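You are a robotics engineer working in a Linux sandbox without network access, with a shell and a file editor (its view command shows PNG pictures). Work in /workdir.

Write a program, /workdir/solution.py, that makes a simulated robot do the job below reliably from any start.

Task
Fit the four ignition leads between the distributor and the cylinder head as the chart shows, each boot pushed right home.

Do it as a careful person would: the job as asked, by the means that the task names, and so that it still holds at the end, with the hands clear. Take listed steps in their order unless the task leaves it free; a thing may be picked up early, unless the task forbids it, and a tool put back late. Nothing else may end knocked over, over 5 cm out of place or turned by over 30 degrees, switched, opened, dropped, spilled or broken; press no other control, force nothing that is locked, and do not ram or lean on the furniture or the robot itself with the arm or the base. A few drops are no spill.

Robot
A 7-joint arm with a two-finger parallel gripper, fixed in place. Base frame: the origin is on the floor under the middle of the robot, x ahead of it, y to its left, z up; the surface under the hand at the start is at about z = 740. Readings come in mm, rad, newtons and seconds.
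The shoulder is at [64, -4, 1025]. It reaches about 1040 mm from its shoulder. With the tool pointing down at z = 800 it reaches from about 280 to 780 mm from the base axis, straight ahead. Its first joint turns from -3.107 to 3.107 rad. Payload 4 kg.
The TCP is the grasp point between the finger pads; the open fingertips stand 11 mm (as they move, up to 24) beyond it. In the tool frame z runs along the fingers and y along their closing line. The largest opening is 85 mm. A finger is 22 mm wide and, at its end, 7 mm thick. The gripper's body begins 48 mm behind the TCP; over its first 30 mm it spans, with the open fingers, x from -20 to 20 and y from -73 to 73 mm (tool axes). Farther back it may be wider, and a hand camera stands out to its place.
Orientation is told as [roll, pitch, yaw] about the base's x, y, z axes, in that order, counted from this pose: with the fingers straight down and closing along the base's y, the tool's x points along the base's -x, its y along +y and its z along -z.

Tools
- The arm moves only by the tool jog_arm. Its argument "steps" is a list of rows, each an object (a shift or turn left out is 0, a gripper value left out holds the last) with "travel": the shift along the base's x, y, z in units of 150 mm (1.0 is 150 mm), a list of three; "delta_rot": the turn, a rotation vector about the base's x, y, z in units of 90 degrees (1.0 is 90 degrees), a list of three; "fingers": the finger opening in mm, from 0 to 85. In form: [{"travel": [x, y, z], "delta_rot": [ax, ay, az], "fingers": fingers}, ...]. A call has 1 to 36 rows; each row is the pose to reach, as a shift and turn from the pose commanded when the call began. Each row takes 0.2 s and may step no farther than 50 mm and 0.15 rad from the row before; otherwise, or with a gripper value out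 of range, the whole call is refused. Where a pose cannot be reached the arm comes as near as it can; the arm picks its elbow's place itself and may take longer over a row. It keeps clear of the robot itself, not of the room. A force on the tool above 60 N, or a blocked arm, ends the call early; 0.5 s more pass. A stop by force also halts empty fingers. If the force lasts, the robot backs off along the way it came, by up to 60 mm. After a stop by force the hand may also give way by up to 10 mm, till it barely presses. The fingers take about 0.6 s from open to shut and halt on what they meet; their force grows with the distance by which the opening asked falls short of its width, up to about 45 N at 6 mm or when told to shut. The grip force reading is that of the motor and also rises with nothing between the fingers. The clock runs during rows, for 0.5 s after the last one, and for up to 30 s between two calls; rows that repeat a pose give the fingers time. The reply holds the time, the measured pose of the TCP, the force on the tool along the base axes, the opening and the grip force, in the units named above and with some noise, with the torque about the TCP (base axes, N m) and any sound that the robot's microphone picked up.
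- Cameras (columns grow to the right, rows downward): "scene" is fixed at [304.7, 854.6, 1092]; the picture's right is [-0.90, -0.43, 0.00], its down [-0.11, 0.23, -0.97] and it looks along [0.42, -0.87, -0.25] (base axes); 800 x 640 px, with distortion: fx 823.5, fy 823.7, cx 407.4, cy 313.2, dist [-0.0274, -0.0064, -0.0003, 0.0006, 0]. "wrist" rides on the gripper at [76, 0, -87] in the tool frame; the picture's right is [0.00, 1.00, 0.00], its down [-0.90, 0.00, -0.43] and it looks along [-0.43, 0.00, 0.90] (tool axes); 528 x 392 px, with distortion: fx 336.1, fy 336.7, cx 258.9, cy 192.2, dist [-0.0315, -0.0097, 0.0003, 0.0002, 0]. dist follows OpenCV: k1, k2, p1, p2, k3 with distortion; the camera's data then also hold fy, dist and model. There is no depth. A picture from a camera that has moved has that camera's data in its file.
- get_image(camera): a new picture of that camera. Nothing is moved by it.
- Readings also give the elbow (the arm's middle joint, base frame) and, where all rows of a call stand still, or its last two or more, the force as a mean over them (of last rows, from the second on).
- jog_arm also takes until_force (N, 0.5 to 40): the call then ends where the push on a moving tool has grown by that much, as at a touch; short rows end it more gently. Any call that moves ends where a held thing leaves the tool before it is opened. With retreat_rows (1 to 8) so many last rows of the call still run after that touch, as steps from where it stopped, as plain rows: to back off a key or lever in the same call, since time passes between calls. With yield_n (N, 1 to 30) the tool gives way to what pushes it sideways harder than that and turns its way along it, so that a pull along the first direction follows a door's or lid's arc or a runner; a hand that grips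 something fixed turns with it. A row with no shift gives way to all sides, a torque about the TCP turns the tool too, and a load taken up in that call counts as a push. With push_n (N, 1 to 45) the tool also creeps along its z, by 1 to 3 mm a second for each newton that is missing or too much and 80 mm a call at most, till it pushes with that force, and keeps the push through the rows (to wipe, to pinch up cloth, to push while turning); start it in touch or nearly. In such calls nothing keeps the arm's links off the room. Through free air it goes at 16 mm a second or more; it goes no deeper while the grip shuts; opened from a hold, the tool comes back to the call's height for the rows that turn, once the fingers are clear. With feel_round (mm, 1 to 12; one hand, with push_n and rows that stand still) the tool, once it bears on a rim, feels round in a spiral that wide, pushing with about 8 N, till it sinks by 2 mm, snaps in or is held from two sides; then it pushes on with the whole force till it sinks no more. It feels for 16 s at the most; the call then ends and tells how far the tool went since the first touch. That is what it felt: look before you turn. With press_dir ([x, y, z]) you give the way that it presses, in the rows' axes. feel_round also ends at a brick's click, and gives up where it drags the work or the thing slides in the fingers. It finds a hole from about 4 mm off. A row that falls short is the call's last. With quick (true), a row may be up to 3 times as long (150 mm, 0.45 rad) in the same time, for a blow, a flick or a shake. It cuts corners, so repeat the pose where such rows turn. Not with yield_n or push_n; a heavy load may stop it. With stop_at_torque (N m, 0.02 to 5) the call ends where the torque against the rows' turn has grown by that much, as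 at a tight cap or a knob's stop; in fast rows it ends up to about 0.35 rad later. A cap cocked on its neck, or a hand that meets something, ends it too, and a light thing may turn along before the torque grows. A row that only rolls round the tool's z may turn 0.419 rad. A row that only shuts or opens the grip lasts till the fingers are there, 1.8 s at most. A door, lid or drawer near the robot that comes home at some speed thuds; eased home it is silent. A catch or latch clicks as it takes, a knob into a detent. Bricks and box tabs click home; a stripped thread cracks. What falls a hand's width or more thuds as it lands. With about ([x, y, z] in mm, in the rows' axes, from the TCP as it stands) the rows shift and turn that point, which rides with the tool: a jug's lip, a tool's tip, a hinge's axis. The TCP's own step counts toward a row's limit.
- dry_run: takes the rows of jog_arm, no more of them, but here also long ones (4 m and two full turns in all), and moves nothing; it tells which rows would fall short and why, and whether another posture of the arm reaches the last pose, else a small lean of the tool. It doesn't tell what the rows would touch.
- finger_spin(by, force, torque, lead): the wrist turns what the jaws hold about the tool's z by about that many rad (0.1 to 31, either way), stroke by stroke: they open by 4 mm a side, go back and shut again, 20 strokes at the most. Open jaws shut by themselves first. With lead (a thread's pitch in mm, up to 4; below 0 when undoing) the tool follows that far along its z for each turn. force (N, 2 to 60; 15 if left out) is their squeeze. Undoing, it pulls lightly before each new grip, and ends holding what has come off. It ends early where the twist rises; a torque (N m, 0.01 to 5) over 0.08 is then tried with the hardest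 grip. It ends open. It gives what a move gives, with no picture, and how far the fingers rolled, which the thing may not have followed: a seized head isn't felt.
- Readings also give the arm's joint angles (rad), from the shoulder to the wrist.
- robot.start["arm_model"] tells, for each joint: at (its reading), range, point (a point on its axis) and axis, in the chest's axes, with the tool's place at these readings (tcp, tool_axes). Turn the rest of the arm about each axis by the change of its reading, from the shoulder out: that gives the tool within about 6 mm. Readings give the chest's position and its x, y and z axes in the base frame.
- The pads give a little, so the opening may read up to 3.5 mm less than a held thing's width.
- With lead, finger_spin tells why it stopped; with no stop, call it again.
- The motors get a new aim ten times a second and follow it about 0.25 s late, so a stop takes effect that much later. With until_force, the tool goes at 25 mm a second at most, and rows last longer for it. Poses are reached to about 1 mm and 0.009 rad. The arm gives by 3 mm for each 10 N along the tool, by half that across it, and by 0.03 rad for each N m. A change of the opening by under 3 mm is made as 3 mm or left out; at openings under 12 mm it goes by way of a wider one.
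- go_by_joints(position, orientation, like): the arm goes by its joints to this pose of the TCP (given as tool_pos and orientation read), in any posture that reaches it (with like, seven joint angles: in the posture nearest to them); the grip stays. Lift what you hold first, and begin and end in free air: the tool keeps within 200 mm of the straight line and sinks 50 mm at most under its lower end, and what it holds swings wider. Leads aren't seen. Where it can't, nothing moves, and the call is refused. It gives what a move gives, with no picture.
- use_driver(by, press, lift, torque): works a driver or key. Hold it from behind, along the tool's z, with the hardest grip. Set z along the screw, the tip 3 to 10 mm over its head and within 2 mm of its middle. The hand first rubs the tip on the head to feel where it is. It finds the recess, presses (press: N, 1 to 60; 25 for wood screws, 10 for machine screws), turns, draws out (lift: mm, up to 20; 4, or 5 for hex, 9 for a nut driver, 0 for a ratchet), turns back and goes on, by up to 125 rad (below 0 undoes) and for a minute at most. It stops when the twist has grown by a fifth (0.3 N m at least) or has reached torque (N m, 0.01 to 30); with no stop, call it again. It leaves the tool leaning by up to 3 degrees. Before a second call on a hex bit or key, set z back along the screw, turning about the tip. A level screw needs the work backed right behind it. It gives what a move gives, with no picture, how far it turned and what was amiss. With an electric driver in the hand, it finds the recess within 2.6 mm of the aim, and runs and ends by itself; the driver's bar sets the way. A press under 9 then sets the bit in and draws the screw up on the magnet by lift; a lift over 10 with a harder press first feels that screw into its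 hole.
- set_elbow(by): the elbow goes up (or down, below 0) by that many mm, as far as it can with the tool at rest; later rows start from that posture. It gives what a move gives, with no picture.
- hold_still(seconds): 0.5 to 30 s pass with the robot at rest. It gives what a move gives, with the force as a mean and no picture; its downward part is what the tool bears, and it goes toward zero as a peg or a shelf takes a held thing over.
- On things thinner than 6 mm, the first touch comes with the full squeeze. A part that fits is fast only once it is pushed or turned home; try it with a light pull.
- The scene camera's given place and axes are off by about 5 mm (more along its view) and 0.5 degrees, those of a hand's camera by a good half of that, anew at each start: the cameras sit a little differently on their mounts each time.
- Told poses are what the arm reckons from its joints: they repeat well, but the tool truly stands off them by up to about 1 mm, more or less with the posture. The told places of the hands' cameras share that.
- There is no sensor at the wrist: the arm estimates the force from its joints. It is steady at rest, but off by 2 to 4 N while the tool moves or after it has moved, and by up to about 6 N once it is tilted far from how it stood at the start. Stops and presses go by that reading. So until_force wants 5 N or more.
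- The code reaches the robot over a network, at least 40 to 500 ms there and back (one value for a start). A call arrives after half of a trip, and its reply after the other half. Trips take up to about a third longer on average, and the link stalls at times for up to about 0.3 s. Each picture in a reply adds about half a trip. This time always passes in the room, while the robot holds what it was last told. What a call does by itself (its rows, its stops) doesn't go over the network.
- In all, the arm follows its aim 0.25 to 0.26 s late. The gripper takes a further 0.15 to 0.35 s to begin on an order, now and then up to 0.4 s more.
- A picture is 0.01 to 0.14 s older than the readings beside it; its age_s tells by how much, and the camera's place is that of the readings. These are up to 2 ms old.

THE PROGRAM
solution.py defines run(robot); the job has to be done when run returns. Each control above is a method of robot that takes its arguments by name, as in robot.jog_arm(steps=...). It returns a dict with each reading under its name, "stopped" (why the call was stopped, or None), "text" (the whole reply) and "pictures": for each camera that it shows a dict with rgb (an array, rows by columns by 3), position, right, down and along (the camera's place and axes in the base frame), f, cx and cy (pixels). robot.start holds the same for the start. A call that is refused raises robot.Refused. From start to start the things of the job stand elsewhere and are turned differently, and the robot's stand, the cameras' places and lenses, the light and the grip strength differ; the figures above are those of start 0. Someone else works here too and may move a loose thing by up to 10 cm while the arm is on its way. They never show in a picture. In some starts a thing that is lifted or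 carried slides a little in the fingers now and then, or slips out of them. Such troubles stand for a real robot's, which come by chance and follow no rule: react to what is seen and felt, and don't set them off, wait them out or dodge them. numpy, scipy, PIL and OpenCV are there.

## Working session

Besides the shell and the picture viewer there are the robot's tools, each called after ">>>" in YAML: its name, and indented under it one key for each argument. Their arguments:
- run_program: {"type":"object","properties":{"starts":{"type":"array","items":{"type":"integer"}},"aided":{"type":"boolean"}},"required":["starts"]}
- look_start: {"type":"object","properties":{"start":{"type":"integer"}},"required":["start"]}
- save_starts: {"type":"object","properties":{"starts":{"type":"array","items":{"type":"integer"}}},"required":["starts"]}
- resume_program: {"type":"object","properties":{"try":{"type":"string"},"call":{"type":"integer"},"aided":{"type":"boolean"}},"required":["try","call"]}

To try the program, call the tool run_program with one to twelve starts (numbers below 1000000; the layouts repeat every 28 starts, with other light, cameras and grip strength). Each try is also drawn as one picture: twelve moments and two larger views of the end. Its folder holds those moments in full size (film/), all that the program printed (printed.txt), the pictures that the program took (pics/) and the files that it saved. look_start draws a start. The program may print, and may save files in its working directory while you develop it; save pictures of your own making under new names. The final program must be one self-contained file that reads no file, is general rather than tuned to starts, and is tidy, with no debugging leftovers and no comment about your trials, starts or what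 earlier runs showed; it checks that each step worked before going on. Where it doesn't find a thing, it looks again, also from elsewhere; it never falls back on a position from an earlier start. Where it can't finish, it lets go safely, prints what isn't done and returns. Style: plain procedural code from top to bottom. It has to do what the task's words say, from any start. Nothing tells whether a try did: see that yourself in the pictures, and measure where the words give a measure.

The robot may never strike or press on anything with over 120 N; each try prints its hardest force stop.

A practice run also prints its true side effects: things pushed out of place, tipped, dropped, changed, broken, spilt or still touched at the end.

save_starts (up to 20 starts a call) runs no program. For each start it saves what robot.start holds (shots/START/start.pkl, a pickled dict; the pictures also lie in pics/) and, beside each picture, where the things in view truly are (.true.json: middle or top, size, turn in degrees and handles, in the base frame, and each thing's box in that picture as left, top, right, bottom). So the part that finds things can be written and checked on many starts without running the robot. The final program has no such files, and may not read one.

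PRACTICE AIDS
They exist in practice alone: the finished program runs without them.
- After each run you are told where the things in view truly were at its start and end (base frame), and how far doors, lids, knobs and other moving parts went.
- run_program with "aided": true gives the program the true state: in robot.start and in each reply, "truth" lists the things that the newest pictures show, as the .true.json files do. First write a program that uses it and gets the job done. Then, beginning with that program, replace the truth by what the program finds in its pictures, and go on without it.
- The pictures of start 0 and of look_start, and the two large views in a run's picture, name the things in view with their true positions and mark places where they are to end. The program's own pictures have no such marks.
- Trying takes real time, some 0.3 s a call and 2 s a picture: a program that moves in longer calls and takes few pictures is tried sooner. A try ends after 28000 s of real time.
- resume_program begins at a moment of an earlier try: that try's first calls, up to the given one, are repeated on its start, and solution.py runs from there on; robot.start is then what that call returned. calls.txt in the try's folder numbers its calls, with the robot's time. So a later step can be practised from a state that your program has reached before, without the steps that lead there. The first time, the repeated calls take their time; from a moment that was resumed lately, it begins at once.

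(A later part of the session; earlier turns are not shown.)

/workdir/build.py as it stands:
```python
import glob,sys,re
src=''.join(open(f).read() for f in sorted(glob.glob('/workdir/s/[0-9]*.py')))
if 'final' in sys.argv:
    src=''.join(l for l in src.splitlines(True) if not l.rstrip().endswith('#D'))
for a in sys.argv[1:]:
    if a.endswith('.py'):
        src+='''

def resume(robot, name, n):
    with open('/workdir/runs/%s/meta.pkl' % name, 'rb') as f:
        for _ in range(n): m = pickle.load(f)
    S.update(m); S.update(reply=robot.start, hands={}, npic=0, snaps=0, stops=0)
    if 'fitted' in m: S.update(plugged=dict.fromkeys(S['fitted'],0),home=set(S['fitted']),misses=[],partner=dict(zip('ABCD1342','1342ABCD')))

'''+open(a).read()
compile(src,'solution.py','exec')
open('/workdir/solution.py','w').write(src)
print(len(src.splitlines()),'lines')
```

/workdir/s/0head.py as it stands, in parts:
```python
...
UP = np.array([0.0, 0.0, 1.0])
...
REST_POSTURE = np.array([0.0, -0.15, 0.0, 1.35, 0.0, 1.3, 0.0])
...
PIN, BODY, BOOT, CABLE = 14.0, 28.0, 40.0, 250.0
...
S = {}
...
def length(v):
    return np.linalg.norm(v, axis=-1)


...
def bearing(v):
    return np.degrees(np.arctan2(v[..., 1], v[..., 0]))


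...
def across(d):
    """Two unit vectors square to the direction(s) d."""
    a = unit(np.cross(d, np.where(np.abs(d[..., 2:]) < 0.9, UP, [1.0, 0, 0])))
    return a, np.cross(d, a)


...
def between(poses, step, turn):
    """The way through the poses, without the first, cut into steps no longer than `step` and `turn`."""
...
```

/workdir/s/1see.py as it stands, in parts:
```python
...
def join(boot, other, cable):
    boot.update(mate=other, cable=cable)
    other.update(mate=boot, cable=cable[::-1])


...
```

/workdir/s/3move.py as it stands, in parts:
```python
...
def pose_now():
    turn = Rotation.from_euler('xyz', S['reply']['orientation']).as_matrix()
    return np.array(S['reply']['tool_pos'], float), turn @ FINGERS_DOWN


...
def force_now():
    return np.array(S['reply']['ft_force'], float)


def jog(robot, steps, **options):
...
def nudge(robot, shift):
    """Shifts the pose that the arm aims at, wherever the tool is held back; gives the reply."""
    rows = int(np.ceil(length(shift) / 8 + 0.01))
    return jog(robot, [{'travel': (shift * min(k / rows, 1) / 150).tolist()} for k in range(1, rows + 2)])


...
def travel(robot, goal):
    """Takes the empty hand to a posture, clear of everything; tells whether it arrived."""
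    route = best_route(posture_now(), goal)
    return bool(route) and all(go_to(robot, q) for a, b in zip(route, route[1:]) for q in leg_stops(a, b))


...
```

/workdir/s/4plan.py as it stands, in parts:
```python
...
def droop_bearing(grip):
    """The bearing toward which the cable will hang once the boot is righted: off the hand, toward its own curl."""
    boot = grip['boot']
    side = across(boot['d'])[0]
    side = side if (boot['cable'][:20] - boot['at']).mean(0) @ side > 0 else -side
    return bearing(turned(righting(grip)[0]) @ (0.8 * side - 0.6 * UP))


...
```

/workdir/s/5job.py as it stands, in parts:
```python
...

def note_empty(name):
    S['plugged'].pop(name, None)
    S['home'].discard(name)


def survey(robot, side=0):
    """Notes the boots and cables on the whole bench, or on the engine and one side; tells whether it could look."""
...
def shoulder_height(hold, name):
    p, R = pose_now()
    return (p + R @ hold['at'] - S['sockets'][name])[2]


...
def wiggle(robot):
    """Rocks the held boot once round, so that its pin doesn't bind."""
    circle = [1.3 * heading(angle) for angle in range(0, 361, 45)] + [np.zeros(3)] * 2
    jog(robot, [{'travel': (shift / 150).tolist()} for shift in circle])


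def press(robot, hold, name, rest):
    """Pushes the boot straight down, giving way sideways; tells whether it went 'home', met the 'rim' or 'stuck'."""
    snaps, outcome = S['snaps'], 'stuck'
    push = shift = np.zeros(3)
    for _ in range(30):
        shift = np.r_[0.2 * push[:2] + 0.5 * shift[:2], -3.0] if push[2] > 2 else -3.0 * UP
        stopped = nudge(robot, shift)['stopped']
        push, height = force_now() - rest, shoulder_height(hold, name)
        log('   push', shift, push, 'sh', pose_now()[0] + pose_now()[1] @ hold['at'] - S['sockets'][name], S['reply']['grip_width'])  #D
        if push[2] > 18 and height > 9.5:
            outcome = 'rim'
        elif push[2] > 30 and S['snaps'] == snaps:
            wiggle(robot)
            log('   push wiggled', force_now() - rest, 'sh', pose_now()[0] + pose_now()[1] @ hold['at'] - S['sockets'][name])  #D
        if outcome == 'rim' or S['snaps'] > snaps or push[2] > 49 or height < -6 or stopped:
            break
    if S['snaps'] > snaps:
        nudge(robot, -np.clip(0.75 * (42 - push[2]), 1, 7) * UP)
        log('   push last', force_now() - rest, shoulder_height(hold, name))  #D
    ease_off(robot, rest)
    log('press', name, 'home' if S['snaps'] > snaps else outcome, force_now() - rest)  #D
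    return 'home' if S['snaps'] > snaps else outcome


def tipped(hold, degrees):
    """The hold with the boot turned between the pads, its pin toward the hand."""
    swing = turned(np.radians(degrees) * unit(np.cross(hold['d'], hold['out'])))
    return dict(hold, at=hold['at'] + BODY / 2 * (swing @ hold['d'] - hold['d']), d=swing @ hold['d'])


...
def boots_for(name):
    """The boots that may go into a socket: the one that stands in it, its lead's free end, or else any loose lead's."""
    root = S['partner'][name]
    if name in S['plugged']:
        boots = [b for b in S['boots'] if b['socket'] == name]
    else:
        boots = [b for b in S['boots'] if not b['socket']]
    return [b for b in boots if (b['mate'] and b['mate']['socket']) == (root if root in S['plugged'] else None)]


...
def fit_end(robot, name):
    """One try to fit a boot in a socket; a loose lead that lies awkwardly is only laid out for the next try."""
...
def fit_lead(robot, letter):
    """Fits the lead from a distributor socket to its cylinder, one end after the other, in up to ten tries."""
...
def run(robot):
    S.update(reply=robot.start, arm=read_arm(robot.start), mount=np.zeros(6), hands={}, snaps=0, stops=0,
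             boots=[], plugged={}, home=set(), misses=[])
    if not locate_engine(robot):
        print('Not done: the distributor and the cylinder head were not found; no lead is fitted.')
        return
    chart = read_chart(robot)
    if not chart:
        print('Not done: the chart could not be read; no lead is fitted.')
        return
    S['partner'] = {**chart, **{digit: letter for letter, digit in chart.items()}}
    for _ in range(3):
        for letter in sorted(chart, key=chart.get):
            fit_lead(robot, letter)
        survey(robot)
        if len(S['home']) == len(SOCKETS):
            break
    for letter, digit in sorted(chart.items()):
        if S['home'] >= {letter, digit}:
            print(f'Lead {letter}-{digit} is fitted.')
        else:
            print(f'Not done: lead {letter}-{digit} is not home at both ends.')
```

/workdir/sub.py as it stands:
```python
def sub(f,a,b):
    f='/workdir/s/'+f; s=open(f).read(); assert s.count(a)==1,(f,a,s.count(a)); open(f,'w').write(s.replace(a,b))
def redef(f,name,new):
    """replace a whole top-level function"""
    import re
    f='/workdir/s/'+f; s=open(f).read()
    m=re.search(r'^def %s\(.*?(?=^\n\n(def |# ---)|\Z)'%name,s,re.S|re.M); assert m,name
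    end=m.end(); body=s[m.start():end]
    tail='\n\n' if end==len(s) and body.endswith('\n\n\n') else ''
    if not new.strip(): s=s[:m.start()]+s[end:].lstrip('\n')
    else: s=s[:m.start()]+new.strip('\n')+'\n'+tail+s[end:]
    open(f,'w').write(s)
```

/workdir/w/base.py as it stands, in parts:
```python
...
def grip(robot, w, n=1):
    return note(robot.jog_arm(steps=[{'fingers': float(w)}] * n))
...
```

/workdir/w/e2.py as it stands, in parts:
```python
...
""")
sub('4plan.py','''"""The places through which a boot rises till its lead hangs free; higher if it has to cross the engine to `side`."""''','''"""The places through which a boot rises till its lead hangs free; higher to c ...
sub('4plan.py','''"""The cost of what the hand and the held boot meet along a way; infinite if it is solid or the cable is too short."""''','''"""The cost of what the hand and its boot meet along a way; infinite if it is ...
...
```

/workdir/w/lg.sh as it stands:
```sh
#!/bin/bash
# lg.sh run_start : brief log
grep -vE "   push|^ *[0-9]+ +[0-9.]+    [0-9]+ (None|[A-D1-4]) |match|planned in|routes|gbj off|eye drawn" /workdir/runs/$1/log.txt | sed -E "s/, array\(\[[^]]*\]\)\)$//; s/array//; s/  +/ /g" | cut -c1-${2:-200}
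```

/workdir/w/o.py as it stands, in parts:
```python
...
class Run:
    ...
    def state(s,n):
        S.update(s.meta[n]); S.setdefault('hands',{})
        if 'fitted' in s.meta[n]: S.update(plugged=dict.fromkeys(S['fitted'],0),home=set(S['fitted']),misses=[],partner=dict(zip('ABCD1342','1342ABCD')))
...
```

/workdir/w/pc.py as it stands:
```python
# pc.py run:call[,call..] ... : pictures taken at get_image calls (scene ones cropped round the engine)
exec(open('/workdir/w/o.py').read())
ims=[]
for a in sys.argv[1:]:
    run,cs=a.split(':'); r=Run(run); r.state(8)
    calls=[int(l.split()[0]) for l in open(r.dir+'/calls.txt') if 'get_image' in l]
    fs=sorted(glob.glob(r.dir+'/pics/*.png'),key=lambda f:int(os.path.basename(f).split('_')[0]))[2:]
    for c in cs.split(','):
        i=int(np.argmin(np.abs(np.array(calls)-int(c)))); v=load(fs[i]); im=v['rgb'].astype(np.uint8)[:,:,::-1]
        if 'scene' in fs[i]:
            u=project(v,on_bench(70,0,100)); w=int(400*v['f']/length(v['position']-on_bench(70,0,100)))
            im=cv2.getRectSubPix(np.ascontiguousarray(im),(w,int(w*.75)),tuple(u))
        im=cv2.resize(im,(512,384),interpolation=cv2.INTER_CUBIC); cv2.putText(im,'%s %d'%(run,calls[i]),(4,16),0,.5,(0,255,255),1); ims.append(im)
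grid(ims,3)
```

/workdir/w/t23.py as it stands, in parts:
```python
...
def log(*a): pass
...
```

```bash
cd /workdir && cat > w/e4.py <<'E'
exec(open('sub.py').read())
sub('5job.py',"""        log('   push last', force_now() - rest, shoulder_height(hold, name))  #D
""","""        log('   push last', force_now() - rest, shoulder_height(hold, name))  #D
        wiggle(robot)
        log('   push final', force_now() - rest, shoulder_height(hold, name))  #D
""")
sub('5job.py',"""            break
    for letter, digit in sorted(chart.items()):
""","""            break
    travel(robot, REST_POSTURE)
    for letter, digit in sorted(chart.items()):
""")
E
python3 w/e4.py; cp -r s s_bak3; cat > w/drop.py <<'E'
plain_carry = carry


def carry(robot, way):
    if 'drop' not in S:
        rng = np.random.default_rng(int(robot.start['pictures']['scene']['rgb'].sum()))
        S['drop'] = (int(rng.integers(8)), rng.uniform(0.15, 0.85))
        S['carries'] = 0
    S['carries'] += 1
    if S['carries'] - 1 != S['drop'][0]:
        return plain_carry(robot, way)
    rows = between([pose_now()] + way, 16, 0.1)
    plain_carry(robot, rows[:int(len(rows) * S['drop'][1])])
    log('INJECTED DROP', S['drop'], pose_now()[0] - S['origin'])
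    print('test drop', S['drop'])
    jog(robot, [{'fingers': 30.0}] * 5)
    jog(robot, [{'fingers': 0.0}])
    return False
E
python3 build.py w/drop.py
```

```text
1627 lines
```

>>> run_program:
  starts: [141,144,147,153,158,160,165,166]
  aided: true

```text
start 141: the program ran to its end; ended at 1254 s after 698 calls; force stops 0; side effects: none; picture: runs/022_start141/film.png
truly, at the start (base frame, mm): ignition lead middle [643.0, 136.0, 749.0]; ignition lead boot middle [507.0, 155.0, 748.0], turned 71.0 degrees; ignition lead boot middle [759.0, 71.0, 748.0], turned 70.0 degrees; ignition lead middle [640.0, 313.0, 744.0]; ignition lead boot middle [508.0, 337.0, 747.0], turned 69.0 degrees; ignition lead boot middle [755.0, 243.0, 747.0], turned 69.0 degrees; ignition lead middle [618.0, -241.0, 744.0]; ignition lead boot middle [488.0, -205.0, 747.0], turned 85.0 degrees; ignition lead boot middle [751.0, -227.0, 747.0], turned 85.0 degrees; ignition lead middle [638.0, -365.0, 744.0]; ignition lead boot middle [507.0, -396.0, 747.0], turned 114.0 degrees; ignition lead boot middle [749.0, -290.0, 747.0], turned 114.0 degrees
truly, at the end (base frame, mm): ignition lead middle [589.0, -113.0, 869.0]; ignition lead boot middle [674.0, -142.0, 815.0], turned 62.0 degrees; ignition lead boot middle [517.0, -68.0, 809.0], turned -127.0 degrees; ignition lead middle [644.0, 12.0, 875.0]; ignition lead boot middle [674.0, 62.0, 815.0], turned -115.0 degrees; ignition lead boot middle [573.0, -12.0, 809.0], turned -39.0 degrees; ignition lead middle [590.0, -29.0, 865.0]; ignition lead boot middle [517.0, -12.0, 809.0], turned -37.0 degrees; ignition lead boot middle [674.0, -6.0, 815.0], turned -99.0 degrees; ignition lead middle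 [634.0, -66.0, 843.0]; ignition lead boot middle [573.0, -68.0, 809.0], turned 53.0 degrees; ignition lead boot middle [674.0, -74.0, 815.0], turned -119.0 degrees
test drop (0, 0.3095873751131898)
Lead A-1 is fitted.
Lead B-3 is fitted.
Lead C-4 is fitted.
Lead D-2 is fitted.

start 144: the program ran to its end; ended at 1158 s after 651 calls; force stops 0; side effects: none; picture: runs/022_start144/film.png
truly, at the start (base frame, mm): ignition lead middle [677.0, 111.0, 750.0]; ignition lead boot middle [545.0, 77.0, 748.0], turned 95.0 degrees; ignition lead boot middle [809.0, 103.0, 748.0], turned 96.0 degrees; ignition lead middle [628.0, 270.0, 744.0]; ignition lead boot middle [505.0, 217.0, 747.0], turned 103.0 degrees; ignition lead boot middle [762.0, 276.0, 747.0], turned 103.0 degrees; ignition lead middle [640.0, -245.0, 744.0]; ignition lead boot middle [508.0, -219.0, 747.0], turned 89.0 degrees; ignition lead middle [704.0, -381.0, 744.0]; ignition lead boot middle [570.0, -365.0, 747.0], turned 93.0 degrees; ignition lead boot middle [834.0, -349.0, 747.0], turned 93.0 degrees
truly, at the end (base frame, mm): ignition lead middle [642.0, -106.0, 868.0]; ignition lead boot middle [724.0, -142.0, 815.0], turned 48.0 degrees; ignition lead boot middle [567.0, -68.0, 809.0], turned -123.0 degrees; ignition lead middle [697.0, 14.0, 864.0]; ignition lead boot middle [724.0, 62.0, 815.0], turned -123.0 degrees; ignition lead boot middle [623.0, -12.0, 809.0], turned -53.0 degrees; ignition lead middle [679.0, -75.0, 842.0]; ignition lead boot middle [623.0, -68.0, 809.0], turned 53.0 degrees; ignition lead boot middle [724.0, -74.0, 815.0], turned -119.0 degrees; ignition lead middle [649.0, 10.0, 869.0]; ignition lead boot middle [724.0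, -6.0, 815.0], turned 158.0 degrees; ignition lead boot middle [567.0, -12.0, 809.0], turned 98.0 degrees
test drop (1, 0.4025226277374333)
Lead A-1 is fitted.
Lead B-3 is fitted.
Lead C-4 is fitted.
Lead D-2 is fitted.

start 147: the program ran to its end; ended at 1213 s after 661 calls; force stops 0; side effects: none; picture: runs/022_start147/film.png
truly, at the start (base frame, mm): ignition lead middle [639.0, 319.0, 744.0]; ignition lead boot middle [520.0, 258.0, 747.0], turned 107.0 degrees; ignition lead boot middle [773.0, 334.0, 747.0], turned 107.0 degrees; ignition lead middle [627.0, 412.0, 744.0]; ignition lead boot middle [494.0, 396.0, 747.0], turned 86.0 degrees; ignition lead boot middle [757.0, 380.0, 747.0], turned 86.0 degrees; ignition lead middle [656.0, -108.0, 744.0]; ignition lead boot middle [524.0, -80.0, 747.0], turned 89.0 degrees; ignition lead boot middle [788.0, -86.0, 747.0], turned 89.0 degrees; ignition lead middle [713.0, -213.0, 744.0]; ignition lead boot middle [578.0, -204.0, 747.0], turned 97.0 degrees; ignition lead boot middle [840.0, -172.0, 747.0], turned 97.0 degrees
truly, at the end (base frame, mm): ignition lead middle [696.0, 164.0, 863.0]; ignition lead boot middle [724.0, 212.0, 815.0], turned -126.0 degrees; ignition lead boot middle [623.0, 138.0, 809.0], turned -38.0 degrees; ignition lead middle [637.0, 32.0, 865.0]; ignition lead boot middle [724.0, 8.0, 815.0], turned 70.0 degrees; ignition lead boot middle [567.0, 82.0, 809.0], turned -173.0 degrees; ignition lead middle [682.0, 111.0, 868.0]; ignition lead boot middle [623.0, 82.0, 809.0], turned 79.0 degrees; ignition lead boot middle [724.0, 76.0, 815.0], turned -95.0 degrees; ignition lead middle [650.0, 161.0, 870.0]; ignition lead boot middle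 [724.0, 144.0, 815.0], turned 161.0 degrees; ignition lead boot middle [567.0, 138.0, 809.0], turned 99.0 degrees
test drop (4, 0.42018910899361683)
Lead A-1 is fitted.
Lead B-3 is fitted.
Lead C-4 is fitted.
Lead D-2 is fitted.

start 153: the program ran to its end; ended at 1242 s after 692 calls; force stops 0; side effects: none; picture: runs/022_start153/film.png
truly, at the start (base frame, mm): ignition lead middle [624.0, 127.0, 749.0]; ignition lead boot middle [492.0, 92.0, 748.0], turned 97.0 degrees; ignition lead boot middle [759.0, 129.0, 748.0], turned 99.0 degrees; ignition lead middle [672.0, 306.0, 744.0]; ignition lead boot middle [552.0, 247.0, 747.0], turned 106.0 degrees; ignition lead boot middle [806.0, 319.0, 747.0], turned 106.0 degrees; ignition lead middle [657.0, -170.0, 753.0]; ignition lead boot middle [518.0, -178.0, 747.0], turned 104.0 degrees; ignition lead boot middle [774.0, -113.0, 747.0], turned 104.0 degrees; ignition lead middle [642.0, -326.0, 744.0]; ignition lead boot middle [508.0, -307.0, 747.0], turned 92.0 degrees; ignition lead boot middle [772.0, -296.0, 747.0], turned 92.0 degrees
truly, at the end (base frame, mm): ignition lead middle [586.0, -120.0, 872.0]; ignition lead boot middle [674.0, -142.0, 815.0], turned 143.0 degrees; ignition lead boot middle [517.0, -68.0, 809.0], turned -113.0 degrees; ignition lead middle [646.0, 14.0, 866.0]; ignition lead boot middle [674.0, 62.0, 815.0], turned -113.0 degrees; ignition lead boot middle [573.0, -12.0, 809.0], turned -39.0 degrees; ignition lead middle [614.0, -99.0, 859.0]; ignition lead boot middle [573.0, -68.0, 809.0], turned 51.0 degrees; ignition lead boot middle [674.0, -74.0, 815.0], turned -130.0 degrees; ignition lead middle [591.0, -28.0, 862.0]; ignition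 lead boot middle [517.0, -12.0, 809.0], turned -30.0 degrees; ignition lead boot middle [674.0, -6.0, 815.0], turned -107.0 degrees
test drop (2, 0.8398655814905501)
Lead A-1 is fitted.
Lead B-3 is fitted.
Lead C-4 is fitted.
Lead D-2 is fitted.

start 158: the program ran to its end; ended at 1251 s after 682 calls; force stops 0; side effects: none; picture: runs/022_start158/film.png
truly, at the start (base frame, mm): ignition lead middle [609.0, 50.0, 753.0]; ignition lead boot middle [471.0, 74.0, 747.0], turned 72.0 degrees; ignition lead boot middle [713.0, -22.0, 747.0], turned 62.0 degrees; ignition lead middle [533.0, 220.0, 744.0]; ignition lead boot middle [410.0, 167.0, 747.0], turned 103.0 degrees; ignition lead boot middle [667.0, 227.0, 747.0], turned 103.0 degrees; ignition lead middle [585.0, -320.0, 744.0]; ignition lead boot middle [451.0, -311.0, 747.0], turned 97.0 degrees; ignition lead boot middle [713.0, -281.0, 747.0], turned 97.0 degrees; ignition lead middle [577.0, -398.0, 744.0]; ignition lead boot middle [444.0, -422.0, 747.0], turned 111.0 degrees; ignition lead boot middle [691.0, -329.0, 747.0], turned 111.0 degrees
truly, at the end (base frame, mm): ignition lead middle [551.0, -155.0, 872.0]; ignition lead boot middle [624.0, -192.0, 815.0], turned 26.0 degrees; ignition lead boot middle [467.0, -118.0, 809.0], turned -113.0 degrees; ignition lead middle [597.0, -36.0, 864.0]; ignition lead boot middle [624.0, 12.0, 815.0], turned -124.0 degrees; ignition lead boot middle [523.0, -62.0, 809.0], turned -68.0 degrees; ignition lead middle [584.0, -110.0, 843.0]; ignition lead boot middle [523.0, -118.0, 809.0], turned 54.0 degrees; ignition lead boot middle [624.0, -124.0, 815.0], turned -113.0 degrees; ignition lead middle [552.0,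 -43.0, 869.0]; ignition lead boot middle [624.0, -56.0, 815.0], turned 176.0 degrees; ignition lead boot middle [467.0, -62.0, 809.0], turned 99.0 degrees
test drop (5, 0.1594161219661089)
Lead A-1 is fitted.
Lead B-3 is fitted.
Lead C-4 is fitted.
Lead D-2 is fitted.

start 160: the program ran to its end; ended at 2785 s after 1506 calls; force stops 0; side effects: none; picture: runs/022_start160/film.png
truly, at the start (base frame, mm): ignition lead middle [683.0, 235.0, 755.0]; ignition lead boot middle [539.0, 221.0, 747.0], turned 89.0 degrees; ignition lead boot middle [808.0, 214.0, 748.0], turned 76.0 degrees; ignition lead middle [648.0, 402.0, 744.0]; ignition lead boot middle [519.0, 366.0, 747.0], turned 95.0 degrees; ignition lead boot middle [782.0, 390.0, 747.0], turned 95.0 degrees; ignition lead middle [658.0, -68.0, 744.0]; ignition lead boot middle [534.0, -17.0, 747.0], turned 78.0 degrees; ignition lead boot middle [792.0, -71.0, 747.0], turned 78.0 degrees; ignition lead middle [731.0, -234.0, 744.0]; ignition lead boot middle [596.0, -240.0, 747.0], turned 103.0 degrees; ignition lead boot middle [853.0, -179.0, 747.0], turned 103.0 degrees
truly, at the end (base frame, mm): ignition lead middle [611.0, 116.0, 847.0]; ignition lead boot middle [656.0, 205.0, 763.0], turned -63.0 degrees; ignition lead boot middle [568.0, 82.0, 809.0], turned -121.0 degrees; ignition lead middle [652.0, 191.0, 869.0]; ignition lead boot middle [623.0, 137.0, 809.0], turned 68.0 degrees; ignition lead boot middle [724.0, 212.0, 815.0], turned 174.0 degrees; ignition lead middle [642.0, 123.0, 861.0]; ignition lead boot middle [567.0, 138.0, 809.0], turned -7.0 degrees; ignition lead boot middle [724.0, 144.0, 815.0], turned -115.0 degrees; ignition lead middle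 [689.0, 103.0, 873.0]; ignition lead boot middle [623.0, 82.0, 809.0], turned 69.0 degrees; ignition lead boot middle [724.0, 76.0, 815.0], turned -112.0 degrees
test drop (0, 0.5643365771604468)
Lead A-1 is fitted.
Lead B-3 is fitted.
Not done: lead C-4 is not home at both ends.
Lead D-2 is fitted.

start 165: the program ran to its end; ended at 1355 s after 678 calls; force stops 0; side effects: none; picture: runs/022_start165/film.png
truly, at the start (base frame, mm): ignition lead middle [516.0, 187.0, 744.0]; ignition lead boot middle [401.0, 119.0, 747.0], turned 110.0 degrees; ignition lead boot middle [649.0, 211.0, 747.0], turned 110.0 degrees; ignition lead middle [569.0, 330.0, 744.0]; ignition lead boot middle [436.0, 319.0, 747.0], turned 84.0 degrees; ignition lead boot middle [698.0, 293.0, 747.0], turned 84.0 degrees; ignition lead middle [597.0, -175.0, 749.0]; ignition lead boot middle [463.0, -199.0, 748.0], turned 111.0 degrees; ignition lead boot middle [711.0, -108.0, 748.0], turned 108.0 degrees; ignition lead middle [608.0, -331.0, 744.0]; ignition lead boot middle [474.0, -315.0, 747.0], turned 94.0 degrees; ignition lead boot middle [737.0, -297.0, 747.0], turned 94.0 degrees
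truly, at the end (base frame, mm): ignition lead middle [551.0, 92.0, 870.0]; ignition lead boot middle [523.0, 38.0, 809.0], turned 68.0 degrees; ignition lead boot middle [624.0, 112.0, 815.0], turned 167.0 degrees; ignition lead middle [554.0, -43.0, 858.0]; ignition lead boot middle [624.0, -92.0, 815.0], turned 86.0 degrees; ignition lead boot middle [467.0, -18.0, 809.0], turned -112.0 degrees; ignition lead middle [581.0, 7.0, 860.0]; ignition lead boot middle [523.0, -18.0, 809.0], turned 71.0 degrees; ignition lead boot middle [624.0, -24.0, 815.0], turned -127.0 degrees; ignition lead middle [538.0, 22.0, 866.0]; ignition lead boot middle [467.0, 38.0, 809.0], turned -37.0 degrees; ignition lead boot middle [624.0, 44.0, 815.0], turned -86.0 degrees
test drop (2, 0.35430154900622723)
Lead A-1 is fitted.
Lead B-3 is fitted.
Lead C-4 is fitted.
Lead D-2 is fitted.

start 166: the program ran to its end; ended at 1199 s after 633 calls; force stops 0; side effects: none; picture: runs/022_start166/film.png
truly, at the start (base frame, mm): ignition lead middle [601.0, 193.0, 744.0]; ignition lead boot middle [470.0, 166.0, 747.0], turned 92.0 degrees; ignition lead boot middle [734.0, 173.0, 747.0], turned 92.0 degrees; ignition lead middle [627.0, 295.0, 744.0]; ignition lead boot middle [495.0, 318.0, 747.0], turned 70.0 degrees; ignition lead boot middle [742.0, 226.0, 747.0], turned 70.0 degrees; ignition lead middle [635.0, -238.0, 744.0]; ignition lead boot middle [514.0, -180.0, 747.0], turned 75.0 degrees; ignition lead boot middle [769.0, -249.0, 747.0], turned 75.0 degrees; ignition lead middle [594.0, -384.0, 744.0]; ignition lead boot middle [461.0, -404.0, 747.0], turned 109.0 degrees; ignition lead boot middle [710.0, -317.0, 747.0], turned 109.0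 degrees
truly, at the end (base frame, mm): ignition lead middle [601.0, 42.0, 871.0]; ignition lead boot middle [573.0, -12.0, 809.0], turned 83.0 degrees; ignition lead boot middle [674.0, 62.0, 815.0], turned 151.0 degrees; ignition lead middle [595.0, -110.0, 863.0]; ignition lead boot middle [674.0, -142.0, 815.0], turned 52.0 degrees; ignition lead boot middle [517.0, -68.0, 809.0], turned -127.0 degrees; ignition lead middle [624.0, -90.0, 848.0]; ignition lead boot middle [572.0, -68.0, 809.0], turned 51.0 degrees; ignition lead boot middle [674.0, -74.0, 815.0], turned -97.0 degrees; ignition lead middle [590.0, -30.0, 865.0]; ignition lead boot middle [517.0, -12.0, 809.0], turned -37.0 degrees; ignition lead boot middle [674.0, -6.0, 815.0], turned -98.0 degrees
test drop (5, 0.42462809730381923)
Lead A-1 is fitted.
Lead B-3 is fitted.
Lead C-4 is fitted.
Lead D-2 is fitted.
```

```bash
cd /workdir && python3 w/sm.py 022 | cut -c1-1500; grep -h -B1 "push final" runs/022_*/log.txt | grep -v "^--" | awk '{print $NF}' | paste - - | awk '{d=$1-$2; s+=d; if(d>m)m=d} END{print s/NR,m}'
```

```text
022_start141 1248.3 s 4 fitted | A@45 k35/6=1 <thud@66> | A@91 k35/6=1 24N | 1@157 k35/11=0 23N | D@228 k75f/6=1 28N | 2@292 k45/6=3 23N | B@363 k75f/6=3 35N | 3@442 k25/11=1 22N short4@482 | C@510 NOPLAN SHIFT | C@553 k35/6=4 20N | 4@626 k25/11=1 23N
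022_start144 1151.7 s 4 fitted | A@42 k45/6=1 21N | 1@111 k35/11=1 | 1@148 k35/11=1 23N | D@222 k35/6=1 17N | 2@287 k35/6=5 30N | B@362 k75f/6=2 24N | 3@431 k35/11=2 25N | C@505 k75f/6=7 19N | 4@576 k35/11=1 25N short4@622
022_start147 1207.3 s 4 fitted | A@42 k35/6=1 25N | 1@110 k35/11=1 20N | D@181 k35/6=1 RIM 33N | 2@261 k45/6=3 19N | B@333 k75f/6=3 <thud@352> | B@378 k35/11=1 18N | 3@445 k35/11=2 26N | C@519 k35/6=3 26N | 4@589 k35/11=1 24N
022_start153 1236.5 s 4 fitted | A@45 k35/6=1 21N | 1@109 k35/11=0 24N | D@180 k45/6=1 <thud@199> | D@225 k35/6=1 22N | 2@297 k25/6=4 | 2@327 k45/6=4 27N short5@374 | B@402 k75f/6=3 27N | 3@478 k25/11=1 26N | C@549 k75f/6=5 26N | 4@617 k45/11=1 21N
022_start158 1244.3 s 4 fitted | A@42 k75f/6=2 20N | 1@110 k35/11=0 23N | D@180 k45/6=1 28N | 2@244 k35/6=4 24N | B@315 k55/6=2 21N | 3@380 k35/11=1 | 3@430 k35/11=3 21N | C@502 NOPLAN SHIFT | C@541 k35/6=4 19N | 4@611 k25/11=1 20N short5@653
022_start160 2777.7 s 3 fitted | A@42 k35/6=1 <thud, thud@63> | A@88 k35/6=1 23N | 1@155 k35/11=1 21N | D@229 k75f/6=1 30N | 2@298 k35/11=1 23N | B@372 k75f/6=4 20N | 3@441 k35/11=2 29N | C@515 NOPLAN SHIFT | C@554 k35/6=4 23N | 4@624 NOPLAN | 4@646 NOPLAN | 4@668 NOPLAN | C@690 k35/11=0 <stopped in row 1: the force on the tool @713> | 4@744 NOPLAN | 4@766 NOPLAN | 4@788 NOPLAN | C@810 k45/11=4 STUCK | 4@897 NOPLAN | 4@919 NOPLAN | 4@941 NOPLAN | C@963 k45/11=2 <stopped in row 1: the force on the tool @987> | 4@1018 NOPLAN | 4@1040 NOPLAN | 4@1062 NOPLAN | C@1084 k35/11=4 STUCK | 4@1150 NOPLAN | 4@1172 NOPLAN | 4@1209 NOPLAN | 4@1231 NOPLAN | 4@1253 NOPLAN | C@1275 k35/11=2 slid1.4 <stopped in row 1: the force on the tool @1298> | 4@1329 NOPLAN | 4@1351 NOPLAN | 4@1373 NOPLAN | C@1395 k45/11=4 STUCK short5@1439 | 4@1461 NOPLAN | 4@1483 NOPLAN
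022_start165 1348.8 s 4 fitted | A@49 k45/11=1 | A@86 k45/6=1 24N | 1@154 k35/11=0 24N | D@224 k75f/6=1 <thud@242> | D@267 k75f/6=1 27N | 2@333 k35/11=1 29N | B@406 k55/6=3 18N | 3@469 k35/11=1 26N | C@540 k35/6=4 18N | 4@608 k25/11=0 20N
022_start166 1193.2 s 4 fitted | A@45 k55/6=1 30N | 1@112 k35/11=0 25N | D@183 k75f/6=2 28N h1.5 | 2@245 k25/11=1 24N | B@316 k75f/6=3 41N | 3@385 k25/11=1 | 3@422 k25/11=1 24N | C@495 k45/6=4 25N | 4@562 k25/11=1 23N
0.0703886 0.560982
```

```bash
cd /workdir && awk '$1>=515 && $1<=750' runs/022_start160/log.txt | grep -v "push\|match\| [0-5] [A-D1-3] \[" | cut -c1-260; python3 w/pc.py 022_start160:572,575,577,598,602,612
```

```text
515  969.7 survey [90, 91, 92, 93, 94, 95, 96] 2.7s [0.34, 0.3, 0.75, 0.27, 0.25, 0.23, 0.24, 0.8]
515  969.7    6 None [-67.8  111.39   6.5 ] [-1.   -0.01 -0.03] 0.86 49 -1.00 [] ERR [ 0.09 -0.32 -0.16] tilt 88/90 yaw 91/91.0
515  969.7 ===== C 0
515  969.7 plan C 9 0 None
515  969.7 shift plan 568 (((90, False, 5.8), 0.9166666666666666, np.float64(0.3002048652742114), np.float64(1.1009142205396283), np.float64(0.07922911739454895), 240, -1), array([527.6 , 220.55, 746.51]), array([ 0.05,  0.82, -0.68,  1.5 ,  0.59,  1.  ,  2.26
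522  990.1 at [ 0.69 -0.29 -1.79] [1.4 1.7 0. ]
523  991.5 shut 14.8 45.6 [ 0.69 -0.49 -0.99] [1.6 1.4 0.5]
554 1069.9 survey [99, 100, 101, 102, 103, 104, 105] 2.9s [0.34, 0.3, 0.66, 0.3, 0.25, 0.23, 0.24, 0.77]
554 1069.9    6 None [-64.3  242.73   6.5 ] [-1.    0.07 -0.02] 0.96 49 0.31 [7] ERR [ 0.57  0.03 -1.19] tilt 89/90 yaw 86/-93.0
554 1069.9    7 None [212.18 185.93   6.5 ] [ 0.9  -0.43 -0.07] 0.89 49 0.31 [6] ERR [-0.61 -1.31 -0.56] tilt 86/89 yaw 64/63.0
554 1069.9 ===== C 1
554 1069.9 plan C 210 30 ('kind (35, False, 5.8) w 28 grip 0.40 static 2.62 carry 0.00 strain 0.91 about -140 swing [550.  -2. 740.] lean 195', array([807.08, 295.09, 746.5 ]), array([ 0.88,  1.15,  0.43,  1.03,  0.64,  0.75, -1.64]))
554 1069.9    routes [35.95  1.52  0.  ]
559 1087.4    routes [5.1 0.3 0. ]
564 1095.6 measure [106, 107] q 0.74 [ 0.01 -0.15  0.9 ] [ 0.   -0.    0.04] 0.84 [807.09 294.94 747.4 ] [ 0.9  -0.43 -0.03] ERR [-0.61 -1.41 -0.19] tilt 88/89 yaw 64/63.0
564 1095.6 plan C 183 38 ('kind (35, False, 5.8) w 28 grip 0.40 static 2.62 carry 0.00 strain 1.05 about -139 swing [549.  -2. 740.] lean 195', array([807.09, 294.94, 747.4 ]), array([ 0.9 ,  1.15,  0.42,  1.05,  0.73,  0.76, -1.73]))
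569 1106.8 pre 108 [-0.21 -0.09 -0.01] [-0.   -0.   -0.02] ERR [-0.79 -1.45  0.05] tilt 87/89 yaw 64/63.0
571 1109.9 at [-0.11 -0.6  -0.04] [ 1.   0.8 -0.7]
572 1111.4 shut 16.0 46.2 [-0.11 -0.3   0.06] [ 1.   0.9 -0.4]
574 1112.7 hand 109 [0.07 0.36 0.04] [ 0.  0. -0.] 16.0 ERR [ 0.12 -0.64  0.05] tilt 87/89 yaw 64/63.0
580 1163.6 hand 110 [0.23 0.25 0.15] [ 0.  0. -0.] 16.0 ERR [-0.91 -1.09  0.19] tilt 1/4 yaw 91/-117.0
593 1178.8    jog: None snap [-0.4 -0.2 23.4]
600 1189.1 press C home [3.6 0.6 1. ]
602 1192.4    short [-3.69  0.59 -0.56] [-0.    0.01 -0.  ] [ 0.45  0.55  0.48  2.37 -2.37  0.49 -0.66]
607 1204.6    gbj off [ 0.45 -0.05  0.37  2.25 -0.29  0.33 -2.71] [ 0.63 -0.06  0.55  2.25 -0.26  0.33 -2.73] None
607 1204.6 seated C home 0.25
624 1231.5 survey [112, 113, 114, 115, 116] 2.3s [0.38, 0.33, 0.26, 0.3, 0.3, 0.26, 0.25, 0.8]
624 1231.5    6 C [-28.09 -27.91  56.09] [-0. -0. -1.] 1.00 50 -1.00 [7] ERR [-0.2  -0.75  0.09] tilt 0/0 yaw 90/-117.0
624 1231.5    7 None [66.25 98.92 12.4 ] [ 0.4   0.46 -0.79] 0.27 50 -1.00 [6] ERR [-0.05  0.11 -1.29] tilt 38/36 yaw 139/-63.0
624 1231.5 ===== 4 0
624 1231.5 plan 4 0 0 None
646 1268.2 survey [117, 118, 119, 120, 121, 122, 123] 2.4s [0.39, 0.34, 0.19, 0.29, 0.25, 0.22, 0.24, 0.76]
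646 1268.2    6 C [-28.09 -27.91  56.09] [-0. -0. -1.] 1.00 50 -1.00 [7] ERR [-0.2  -0.75  0.09] tilt 0/0 yaw 90/-117.0
646 1268.2    7 None [65.26 97.79 13.26] [ 0.37  0.44 -0.82] 0.34 50 -1.00 [6] ERR [-0.63 -0.79 -0.11] tilt 35/36 yaw 140/-63.0
646 1268.2 ===== 4 1
646 1268.2 plan 4 8 8 None
668 1304.0 survey [124, 125, 126, 127, 128, 129, 130] 2.9s [0.4, 0.27, 0.26, 0.3, 0.24, 0.23, 0.24, 0.8]
668 1304.0    6 C [-28.09 -27.91  56.09] [-0. -0. -1.] 1.00 50 -1.00 [7] ERR [-0.2  -0.75  0.09] tilt 0/0 yaw 90/-117.0
668 1304.0    7 None [65.59 98.14 13.48] [ 0.38  0.45 -0.81] 0.34 50 -1.00 [6] ERR [-0.43 -0.51  0.01] tilt 36/36 yaw 140/-63.0
668 1304.0 ===== 4 2
668 1304.0 plan 4 8 8 None
690 1341.3 survey [131, 132, 133, 134, 135, 136, 137] 2.3s [0.39, 0.34, 0.19, 0.3, 0.24, 0.22, 0.24, 0.77]
690 1341.3    6 C [-28.09 -27.91  56.09] [-0. -0. -1.] 1.00 49 -1.00 [7] ERR [-0.2  -0.75  0.09] tilt 0/0 yaw 90/-117.0
690 1341.3    7 None [65.27 98.04 12.81] [ 0.37  0.45 -0.81] 0.35 49 -1.00 [6] ERR [-0.65 -0.61 -0.6 ] tilt 35/36 yaw 140/-63.0
690 1341.3 ===== C 3
690 1341.3 plan C 3972 3 ('kind (35, False, 11.0) w 28 grip 0.00 static 0.02 carry 0.00 strain 0.16 about 10 swing [576.  29. 740.] lean 180', array([566.8 ,  81.25, 796.09]), array([-0.33,  0.64, -1.03,  2.24,  1.71,  0.88,  1.05]))
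690 1341.3    routes [ inf 8.71 0.  ]
696 1360.0    routes [4.35 0.  ]
702 1371.6 measure [138, 139] q 0.67 [-0.07  0.24 -0.35] [-0.01  0.01  0.  ] 0.65 [566.74  81.49 795.74] [-0.01  0.01 -1.  ] ERR [-0.2  -0.58 -0.26] tilt 0/0 yaw 42/-117.0
702 1371.6 plan C 4910 3 ('kind (35, False, 11.0) w 28 grip 0.00 static 0.01 carry 0.00 strain 0.16 about 8 swing [579.  30. 740.] lean 180', array([566.74,  81.49, 795.74]), array([-0.36,  0.64, -1.04,  2.25,  1.72,  0.86,  1.08]))
707 1380.0 pre 140 [ 0.16 -0.21  0.17] [ 0.01 -0.01 -0.  ] ERR [-0.12 -0.63 -0.09] tilt 0/0 yaw 11/-117.0
709 1383.1 at [-0.71  0.01  0.04] [-0.7 -2.3 -2.1]
710 1384.7 shut 15.2 45.8 [-0.61 -0.09  0.34] [-0.3 -2.4 -1.7]
712 1385.9 hand 141 [0.99 0.   0.57] [ 0.  0. -0.] 15.2 ERR [-0.11 -0.81 -0.06] tilt 1/1 yaw 14/-117.0
713 1387.7    jog: stopped in row 1: the force on the tool changed by as much as was asked; the commanded pose now lies on the row's line, as far along as the tool got None [-0.3 -2.2 -1.4]
715 1389.0    short [-0.24 -0.35 -2.38] [-0.    0.01 -0.  ] [-0.29  0.81 -0.89  2.18  1.91  0.86  1.  ]
717 1392.7    short [-0.4   0.45  1.99] [ 0.   -0.01 -0.  ] [-0.29  0.75 -0.92  2.24  1.89  0.87  0.96]
744 1437.0 survey [143, 144, 145, 146, 147, 148, 149] 2.5s [0.34, 0.32, 0.27, 0.27, 0.25, 0.23, 0.24, 0.79]
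744 1437.0    6 C [-28.09 -27.91  58.09] [-0. -0. -1.] 1.00 49 -1.00 [7] ERR [-0.2  -0.75  2.09] tilt 0/1 yaw 90/-117.0
744 1437.0    7 None [65.97 98.19 13.38] [ 0.39  0.44 -0.81] 0.35 49 -1.00 [6] ERR [-0.16 -0.41 -0.1 ] tilt 36/36 yaw 139/-63.0
744 1437.0 ===== 4 4
744 1437.0 plan 4 0 0 None
```

View /workdir/w/a.png

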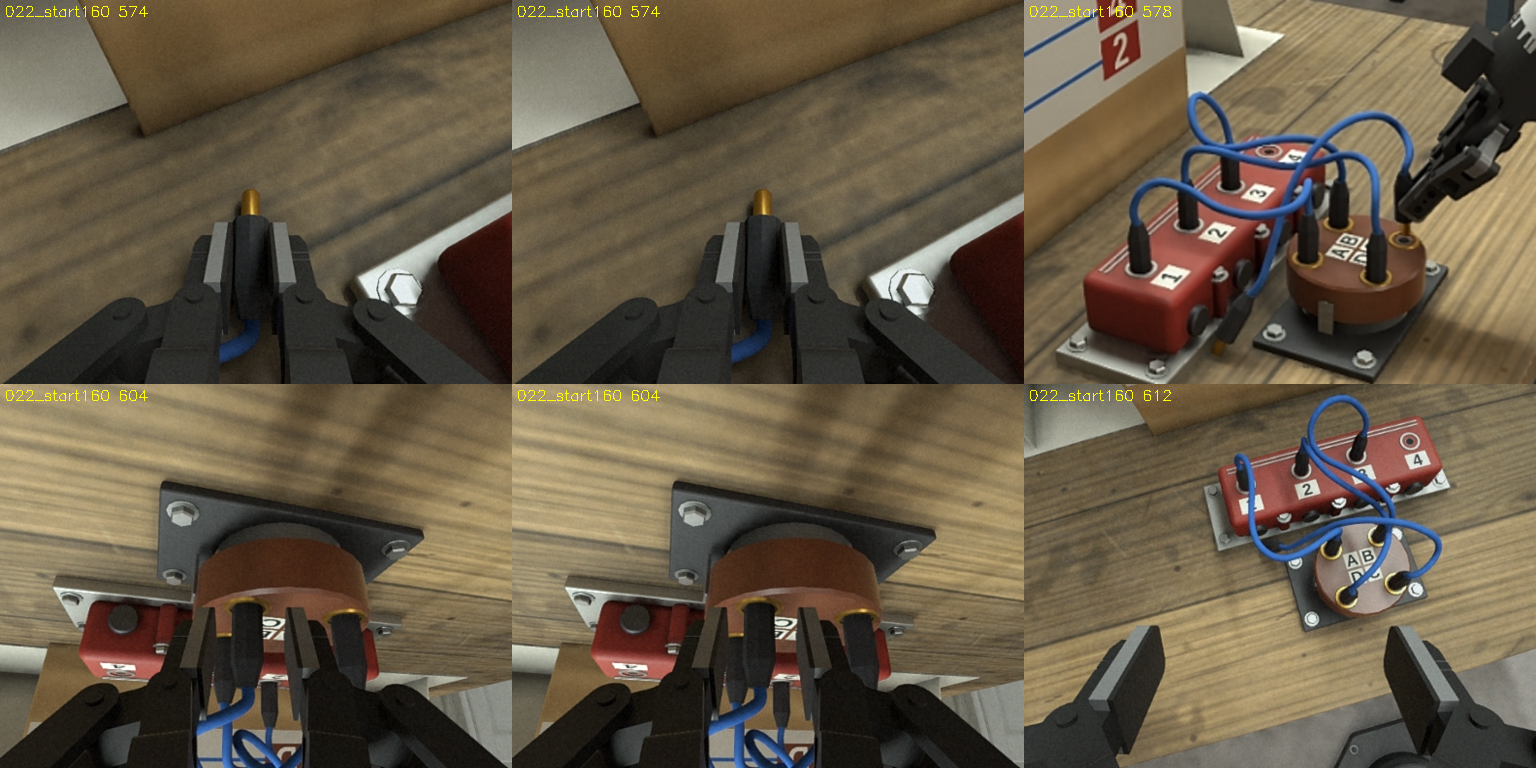

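```bash
cd /workdir && cat > w/e5.py <<'E'
exec(open('sub.py').read())
sub('4plan.py',"""    boot = grip['boot']
    side = across(boot['d'])[0]
""","""    boot = grip['boot']
    if boot['socket']:
        return bearing(boot['cable'][-1] - boot['at'])
    side = across(boot['d'])[0]
""")
sub('5job.py',"""def tipped(hold, degrees):""",'''def pull_out(robot, hold, name):
    """Draws the held boot straight up out of its socket."""
    for _ in range(8):
        if shoulder_height(hold, name) > PIN or nudge(robot, 7 * UP)['stopped']:
            break
    note_empty(name)


def tipped(hold, degrees):''')
sub('5job.py',"""        note_empty(name)
        arrived = carry""","""        if name in S['plugged']:
            pull_out(robot, hold, name)
        arrived = carry""")
E
python3 w/e5.py; cat > w/x1.py <<'E'
def run(robot):
    resume(robot, '022_start160', 130)
    S['misses'] = [None] * 3
    survey(robot)
    fit_end(robot, 'C')
    fit_lead(robot, 'C')
    travel(robot, REST_POSTURE)
    print(S['home'])
E
python3 build.py w/x1.py; sed -n 664,672p runs/022_start160/calls.txt | cut -c1-100
```

```text
1628 lines
664 1299.7 s hold_still
665 1300.0 s get_image
666 1302.8 s go_by_joints
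667 1304.0 s hold_still
668 1304.3 s get_image
669 1308.6 s go_by_joints
670 1311.5 s go_by_joints
671 1312.8 s hold_still
672 1313.0 s get_image
```

>>> resume_program:
  try: "022_start160"
  call: 668
  aided: true

```text
start 160: the program ran to its end; ended at 1571 s after 150 calls; force stops 0; side effects: none; picture: runs/023_start160/film.png
truly, at the start (base frame, mm): ignition lead middle [683.0, 235.0, 755.0]; ignition lead boot middle [539.0, 221.0, 747.0], turned 89.0 degrees; ignition lead boot middle [808.0, 214.0, 748.0], turned 76.0 degrees; ignition lead middle [648.0, 402.0, 744.0]; ignition lead boot middle [519.0, 366.0, 747.0], turned 95.0 degrees; ignition lead boot middle [782.0, 390.0, 747.0], turned 95.0 degrees; ignition lead middle [658.0, -68.0, 744.0]; ignition lead boot middle [534.0, -17.0, 747.0], turned 78.0 degrees; ignition lead boot middle [792.0, -71.0, 747.0], turned 78.0 degrees; ignition lead middle [731.0, -234.0, 744.0]; ignition lead boot middle [596.0, -240.0, 747.0], turned 103.0 degrees; ignition lead boot middle [853.0, -179.0, 747.0], turned 103.0 degrees
truly, at the end (base frame, mm): ignition lead middle [630.0, 44.0, 867.0]; ignition lead boot middle [724.0, 8.0, 815.0], turned 155.0 degrees; ignition lead boot middle [567.0, 82.0, 809.0], turned 102.0 degrees; ignition lead middle [652.0, 191.0, 869.0]; ignition lead boot middle [623.0, 137.0, 809.0], turned 68.0 degrees; ignition lead boot middle [724.0, 212.0, 815.0], turned 175.0 degrees; ignition lead middle [642.0, 123.0, 862.0]; ignition lead boot middle [567.0, 138.0, 809.0], turned -7.0 degrees; ignition lead boot middle [724.0, 144.0, 815.0], turned -115.0 degrees; ignition lead middle [689.0, 103.0, 873.0]; ignition lead boot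 middle [623.0, 82.0, 809.0], turned 69.0 degrees; ignition lead boot middle [724.0, 76.0, 815.0], turned -112.0 degrees
{'2', '4', 'B', '1', 'A', 'C', 'D', '3'}
```

```bash
cd /workdir && bash w/lg.sh 023_start160 170 | grep -v survey | head -30; cat > w/t25.py <<'E'
exec(open('/workdir/w/o.py').read())
import re
rows={k:[] for k in 'ADBC'}
for d in sorted(glob.glob('/workdir/runs/0[12]*_start*')):
    name=os.path.basename(d)
    if name[:3] not in sys.argv[1:]: continue
    r=Run(name); L=open(d+'/log.txt').read().split('\n'); pend=None
    for l in L:
        m=re.search(r'seated ([A-D]) home',l)
        if m: pend=m[1]
        m=re.search(r'survey \[.*?(\d+)\]',l)
        if m and pend and int(m[1])+1<len(r.meta):
            r.state(int(m[1])+1)
            b=[b for b in S['boots'] if b['socket']==pend]
            if b:
                e=b[0]['cable'][-1]-b[0]['at']; rows[pend].append('%.0f/%.0f'%(bearing(e),length(e[:2])))
            pend=None
for k in rows: print(k,' '.join(sorted(rows[k],key=lambda s:float(s.split('/')[0]))))
E
python3 w/t25.py 020 021 022
```

```text
 21 1337.2 plan C 3810 41 ('kind (55, False, 5.8) w 28 grip 0.70 static 0.99 carry 0.00 strain 0.73 about -140 swing [590. 31. 740.] lean 150', ([566.8 , 81.25, 796.09])
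 31 1364.7 measure [8, 9] q 0.67 [ 0.1 0.17 -0.38] [ 0. -0.01 0. ] 0.82 [566.91 81.42 795.71] [ 0. -0.01 -1. ] ERR [-0.13 -0.47 -0.29] tilt 1/0 yaw 21/-117.0
 31 1364.7 plan C 4767 41 ('kind (55, False, 5.8) w 28 grip 0.70 static 0.99 carry 0.00 strain 0.62 about -141 swing [576. 29. 740.] lean 150', ([566.91, 81.42, 795.71])
 38 1377.6 pre 10 [-0.07 0.12 0.42] [-0.01 0. -0. ] ERR [-0.13 -0.39 0.13] tilt 0/0 yaw 158/-117.0
 40 1380.7 at [ 0.52 -0.67 -0.39] [ 0.4 0.2 -1.6]
 41 1382.0 shut 16.0 45.4 [ 0.02 0.23 -0.19] [ 0.3 0.3 -1.3]
 43 1383.2 hand 11 [-0.45 -0.13 -0.26] [-0. 0. 0.] 16.0 ERR [-0.09 -0.37 0.13] tilt 0/0 yaw 172/-117.0
 46 1387.0 jog: None pop [-0.9 -2. -3.9]
 52 1415.8 hand 12 [0.55 0.01 0.31] [ 0. -0. -0.] 16.0 ERR [ 0.3 -0.72 0.05] tilt 0/1 yaw 60/102.0
 67 1435.2 jog: None snap [ 1.1 -0.3 25.1]
 73 1444.3 press C home [2.4 0.2 1.7]
 75 1447.7 short [-2.04 0.66 -1.58] [0. 0.01 0. ] [ 0.2 1.02 -0.8 2.21 -1.27 -1.56 -2.85]
 80 1456.0 seated C home 0.25
 98 1486.0 ===== 4 0
 98 1486.0 plan 4 1511 5 ('kind (35, False, 11.0) w 28 grip 0.00 static 0.35 carry 0.06 strain 0.29 about -13 swing 49.0 lean 270', ([608.52, -64.32, 751.9 ])
104 1500.0 measure [19, 20] q 0.84 [ 0.17 -0.59 1.04] [ 0.01 -0. 0. ] 1.00 [608.69 -64.92 752.94] [ 0.15 -0.59 -0.8 ] ERR [-0.24 -0.3 0.3 ] tilt 37/38 yaw 14/174.0
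104 1500.0 plan 4 1560 6 ('kind (35, False, 11.0) w 28 grip 0.00 static 0.36 carry 0.06 strain 0.29 about -14 swing 49.0 lean 270', ([608.69, -64.92, 752.94])
109 1507.9 pre 21 [-0.11 -0.06 -0.02] [-0.01 -0. 0. ] ERR [-0.26 -0.33 0.27] tilt 37/38 yaw 13/174.0
111 1511.0 at [ 0.48 -0.16 0.49] [-1.6 1.1 -2.4]
112 1512.3 shut 14.8 46.0 [ 0.38 -0.26 0.39] [-1.6 0.9 -2.4]
114 1513.5 hand 22 [-0.01 0.22 -0.01] [ 0. -0. -0.] 14.8 ERR [-0.02 -0.28 0.27] tilt 37/38 yaw 13/174.0
118 1526.3 hand 23 [-0.08 -0.2 -0.05] [-0. 0. 0.] 14.8 ERR [ 0.09 -0.52 -0.33] tilt 1/1 yaw 172/155.0
134 1545.0 jog: None snap [-0.3 0.2 27.1]
141 1555.3 press 4 home [3.2 1.6 1.5]
143 1558.6 short [-2.82 -0.92 -2.54] [0. 0.02 0. ] [-0.15 1.22 0.57 0.68 -1.08 1.66 -1.03]
148 1566.5 seated 4 home 0.25
A 47/191 59/192 59/192 60/194 60/193 61/192 61/193 62/192 62/192 67/195 69/194 70/198 71/196 71/193 73/196 75/192 79/193 79/191 80/190 84/187 90/150 93/194 94/196 94/196 96/197 97/197 100/197 100/198 101/187 106/194 107/194 112/195
D -116/200 -109/147 -109/199 -108/195 -106/195 -105/194 -103/192 -101/193 -100/192 -100/191 -100/191 -100/192 -99/197 -98/197 -95/197 -94/198 -90/182 -89/196 -85/199 -85/198 -80/191 -79/193 -69/189 -69/192 -68/193 -68/189 -67/198 -67/194 -67/193 -67/188 -66/192 -65/193
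B -61/203 -59/193 -59/199 -57/202 -57/202 -57/198 -57/203 -56/202 -56/201 -55/201 -55/203 -55/202 -55/199 -55/199 -54/204 -53/200 -53/203 -52/202 -52/202 -51/204 -50/202 -50/201 -49/201 -49/203 -48/202 -48/202 -48/202 -47/199 -35/203 -35/202 -6/91 134/80
C -92/207 -81/197 -80/196 -74/195 -73/198 -72/197 -72/199 -71/198 -69/193 -62/211 -58/214 -55/202 -55/202 -52/200 -52/203 -51/201 -47/200 -46/200 -46/201 -46/154 -45/200 -44/168 -43/200 -42/201 -42/200 -42/206 -42/202 -41/189 -40/191 -40/201 -37/201 54/132
```

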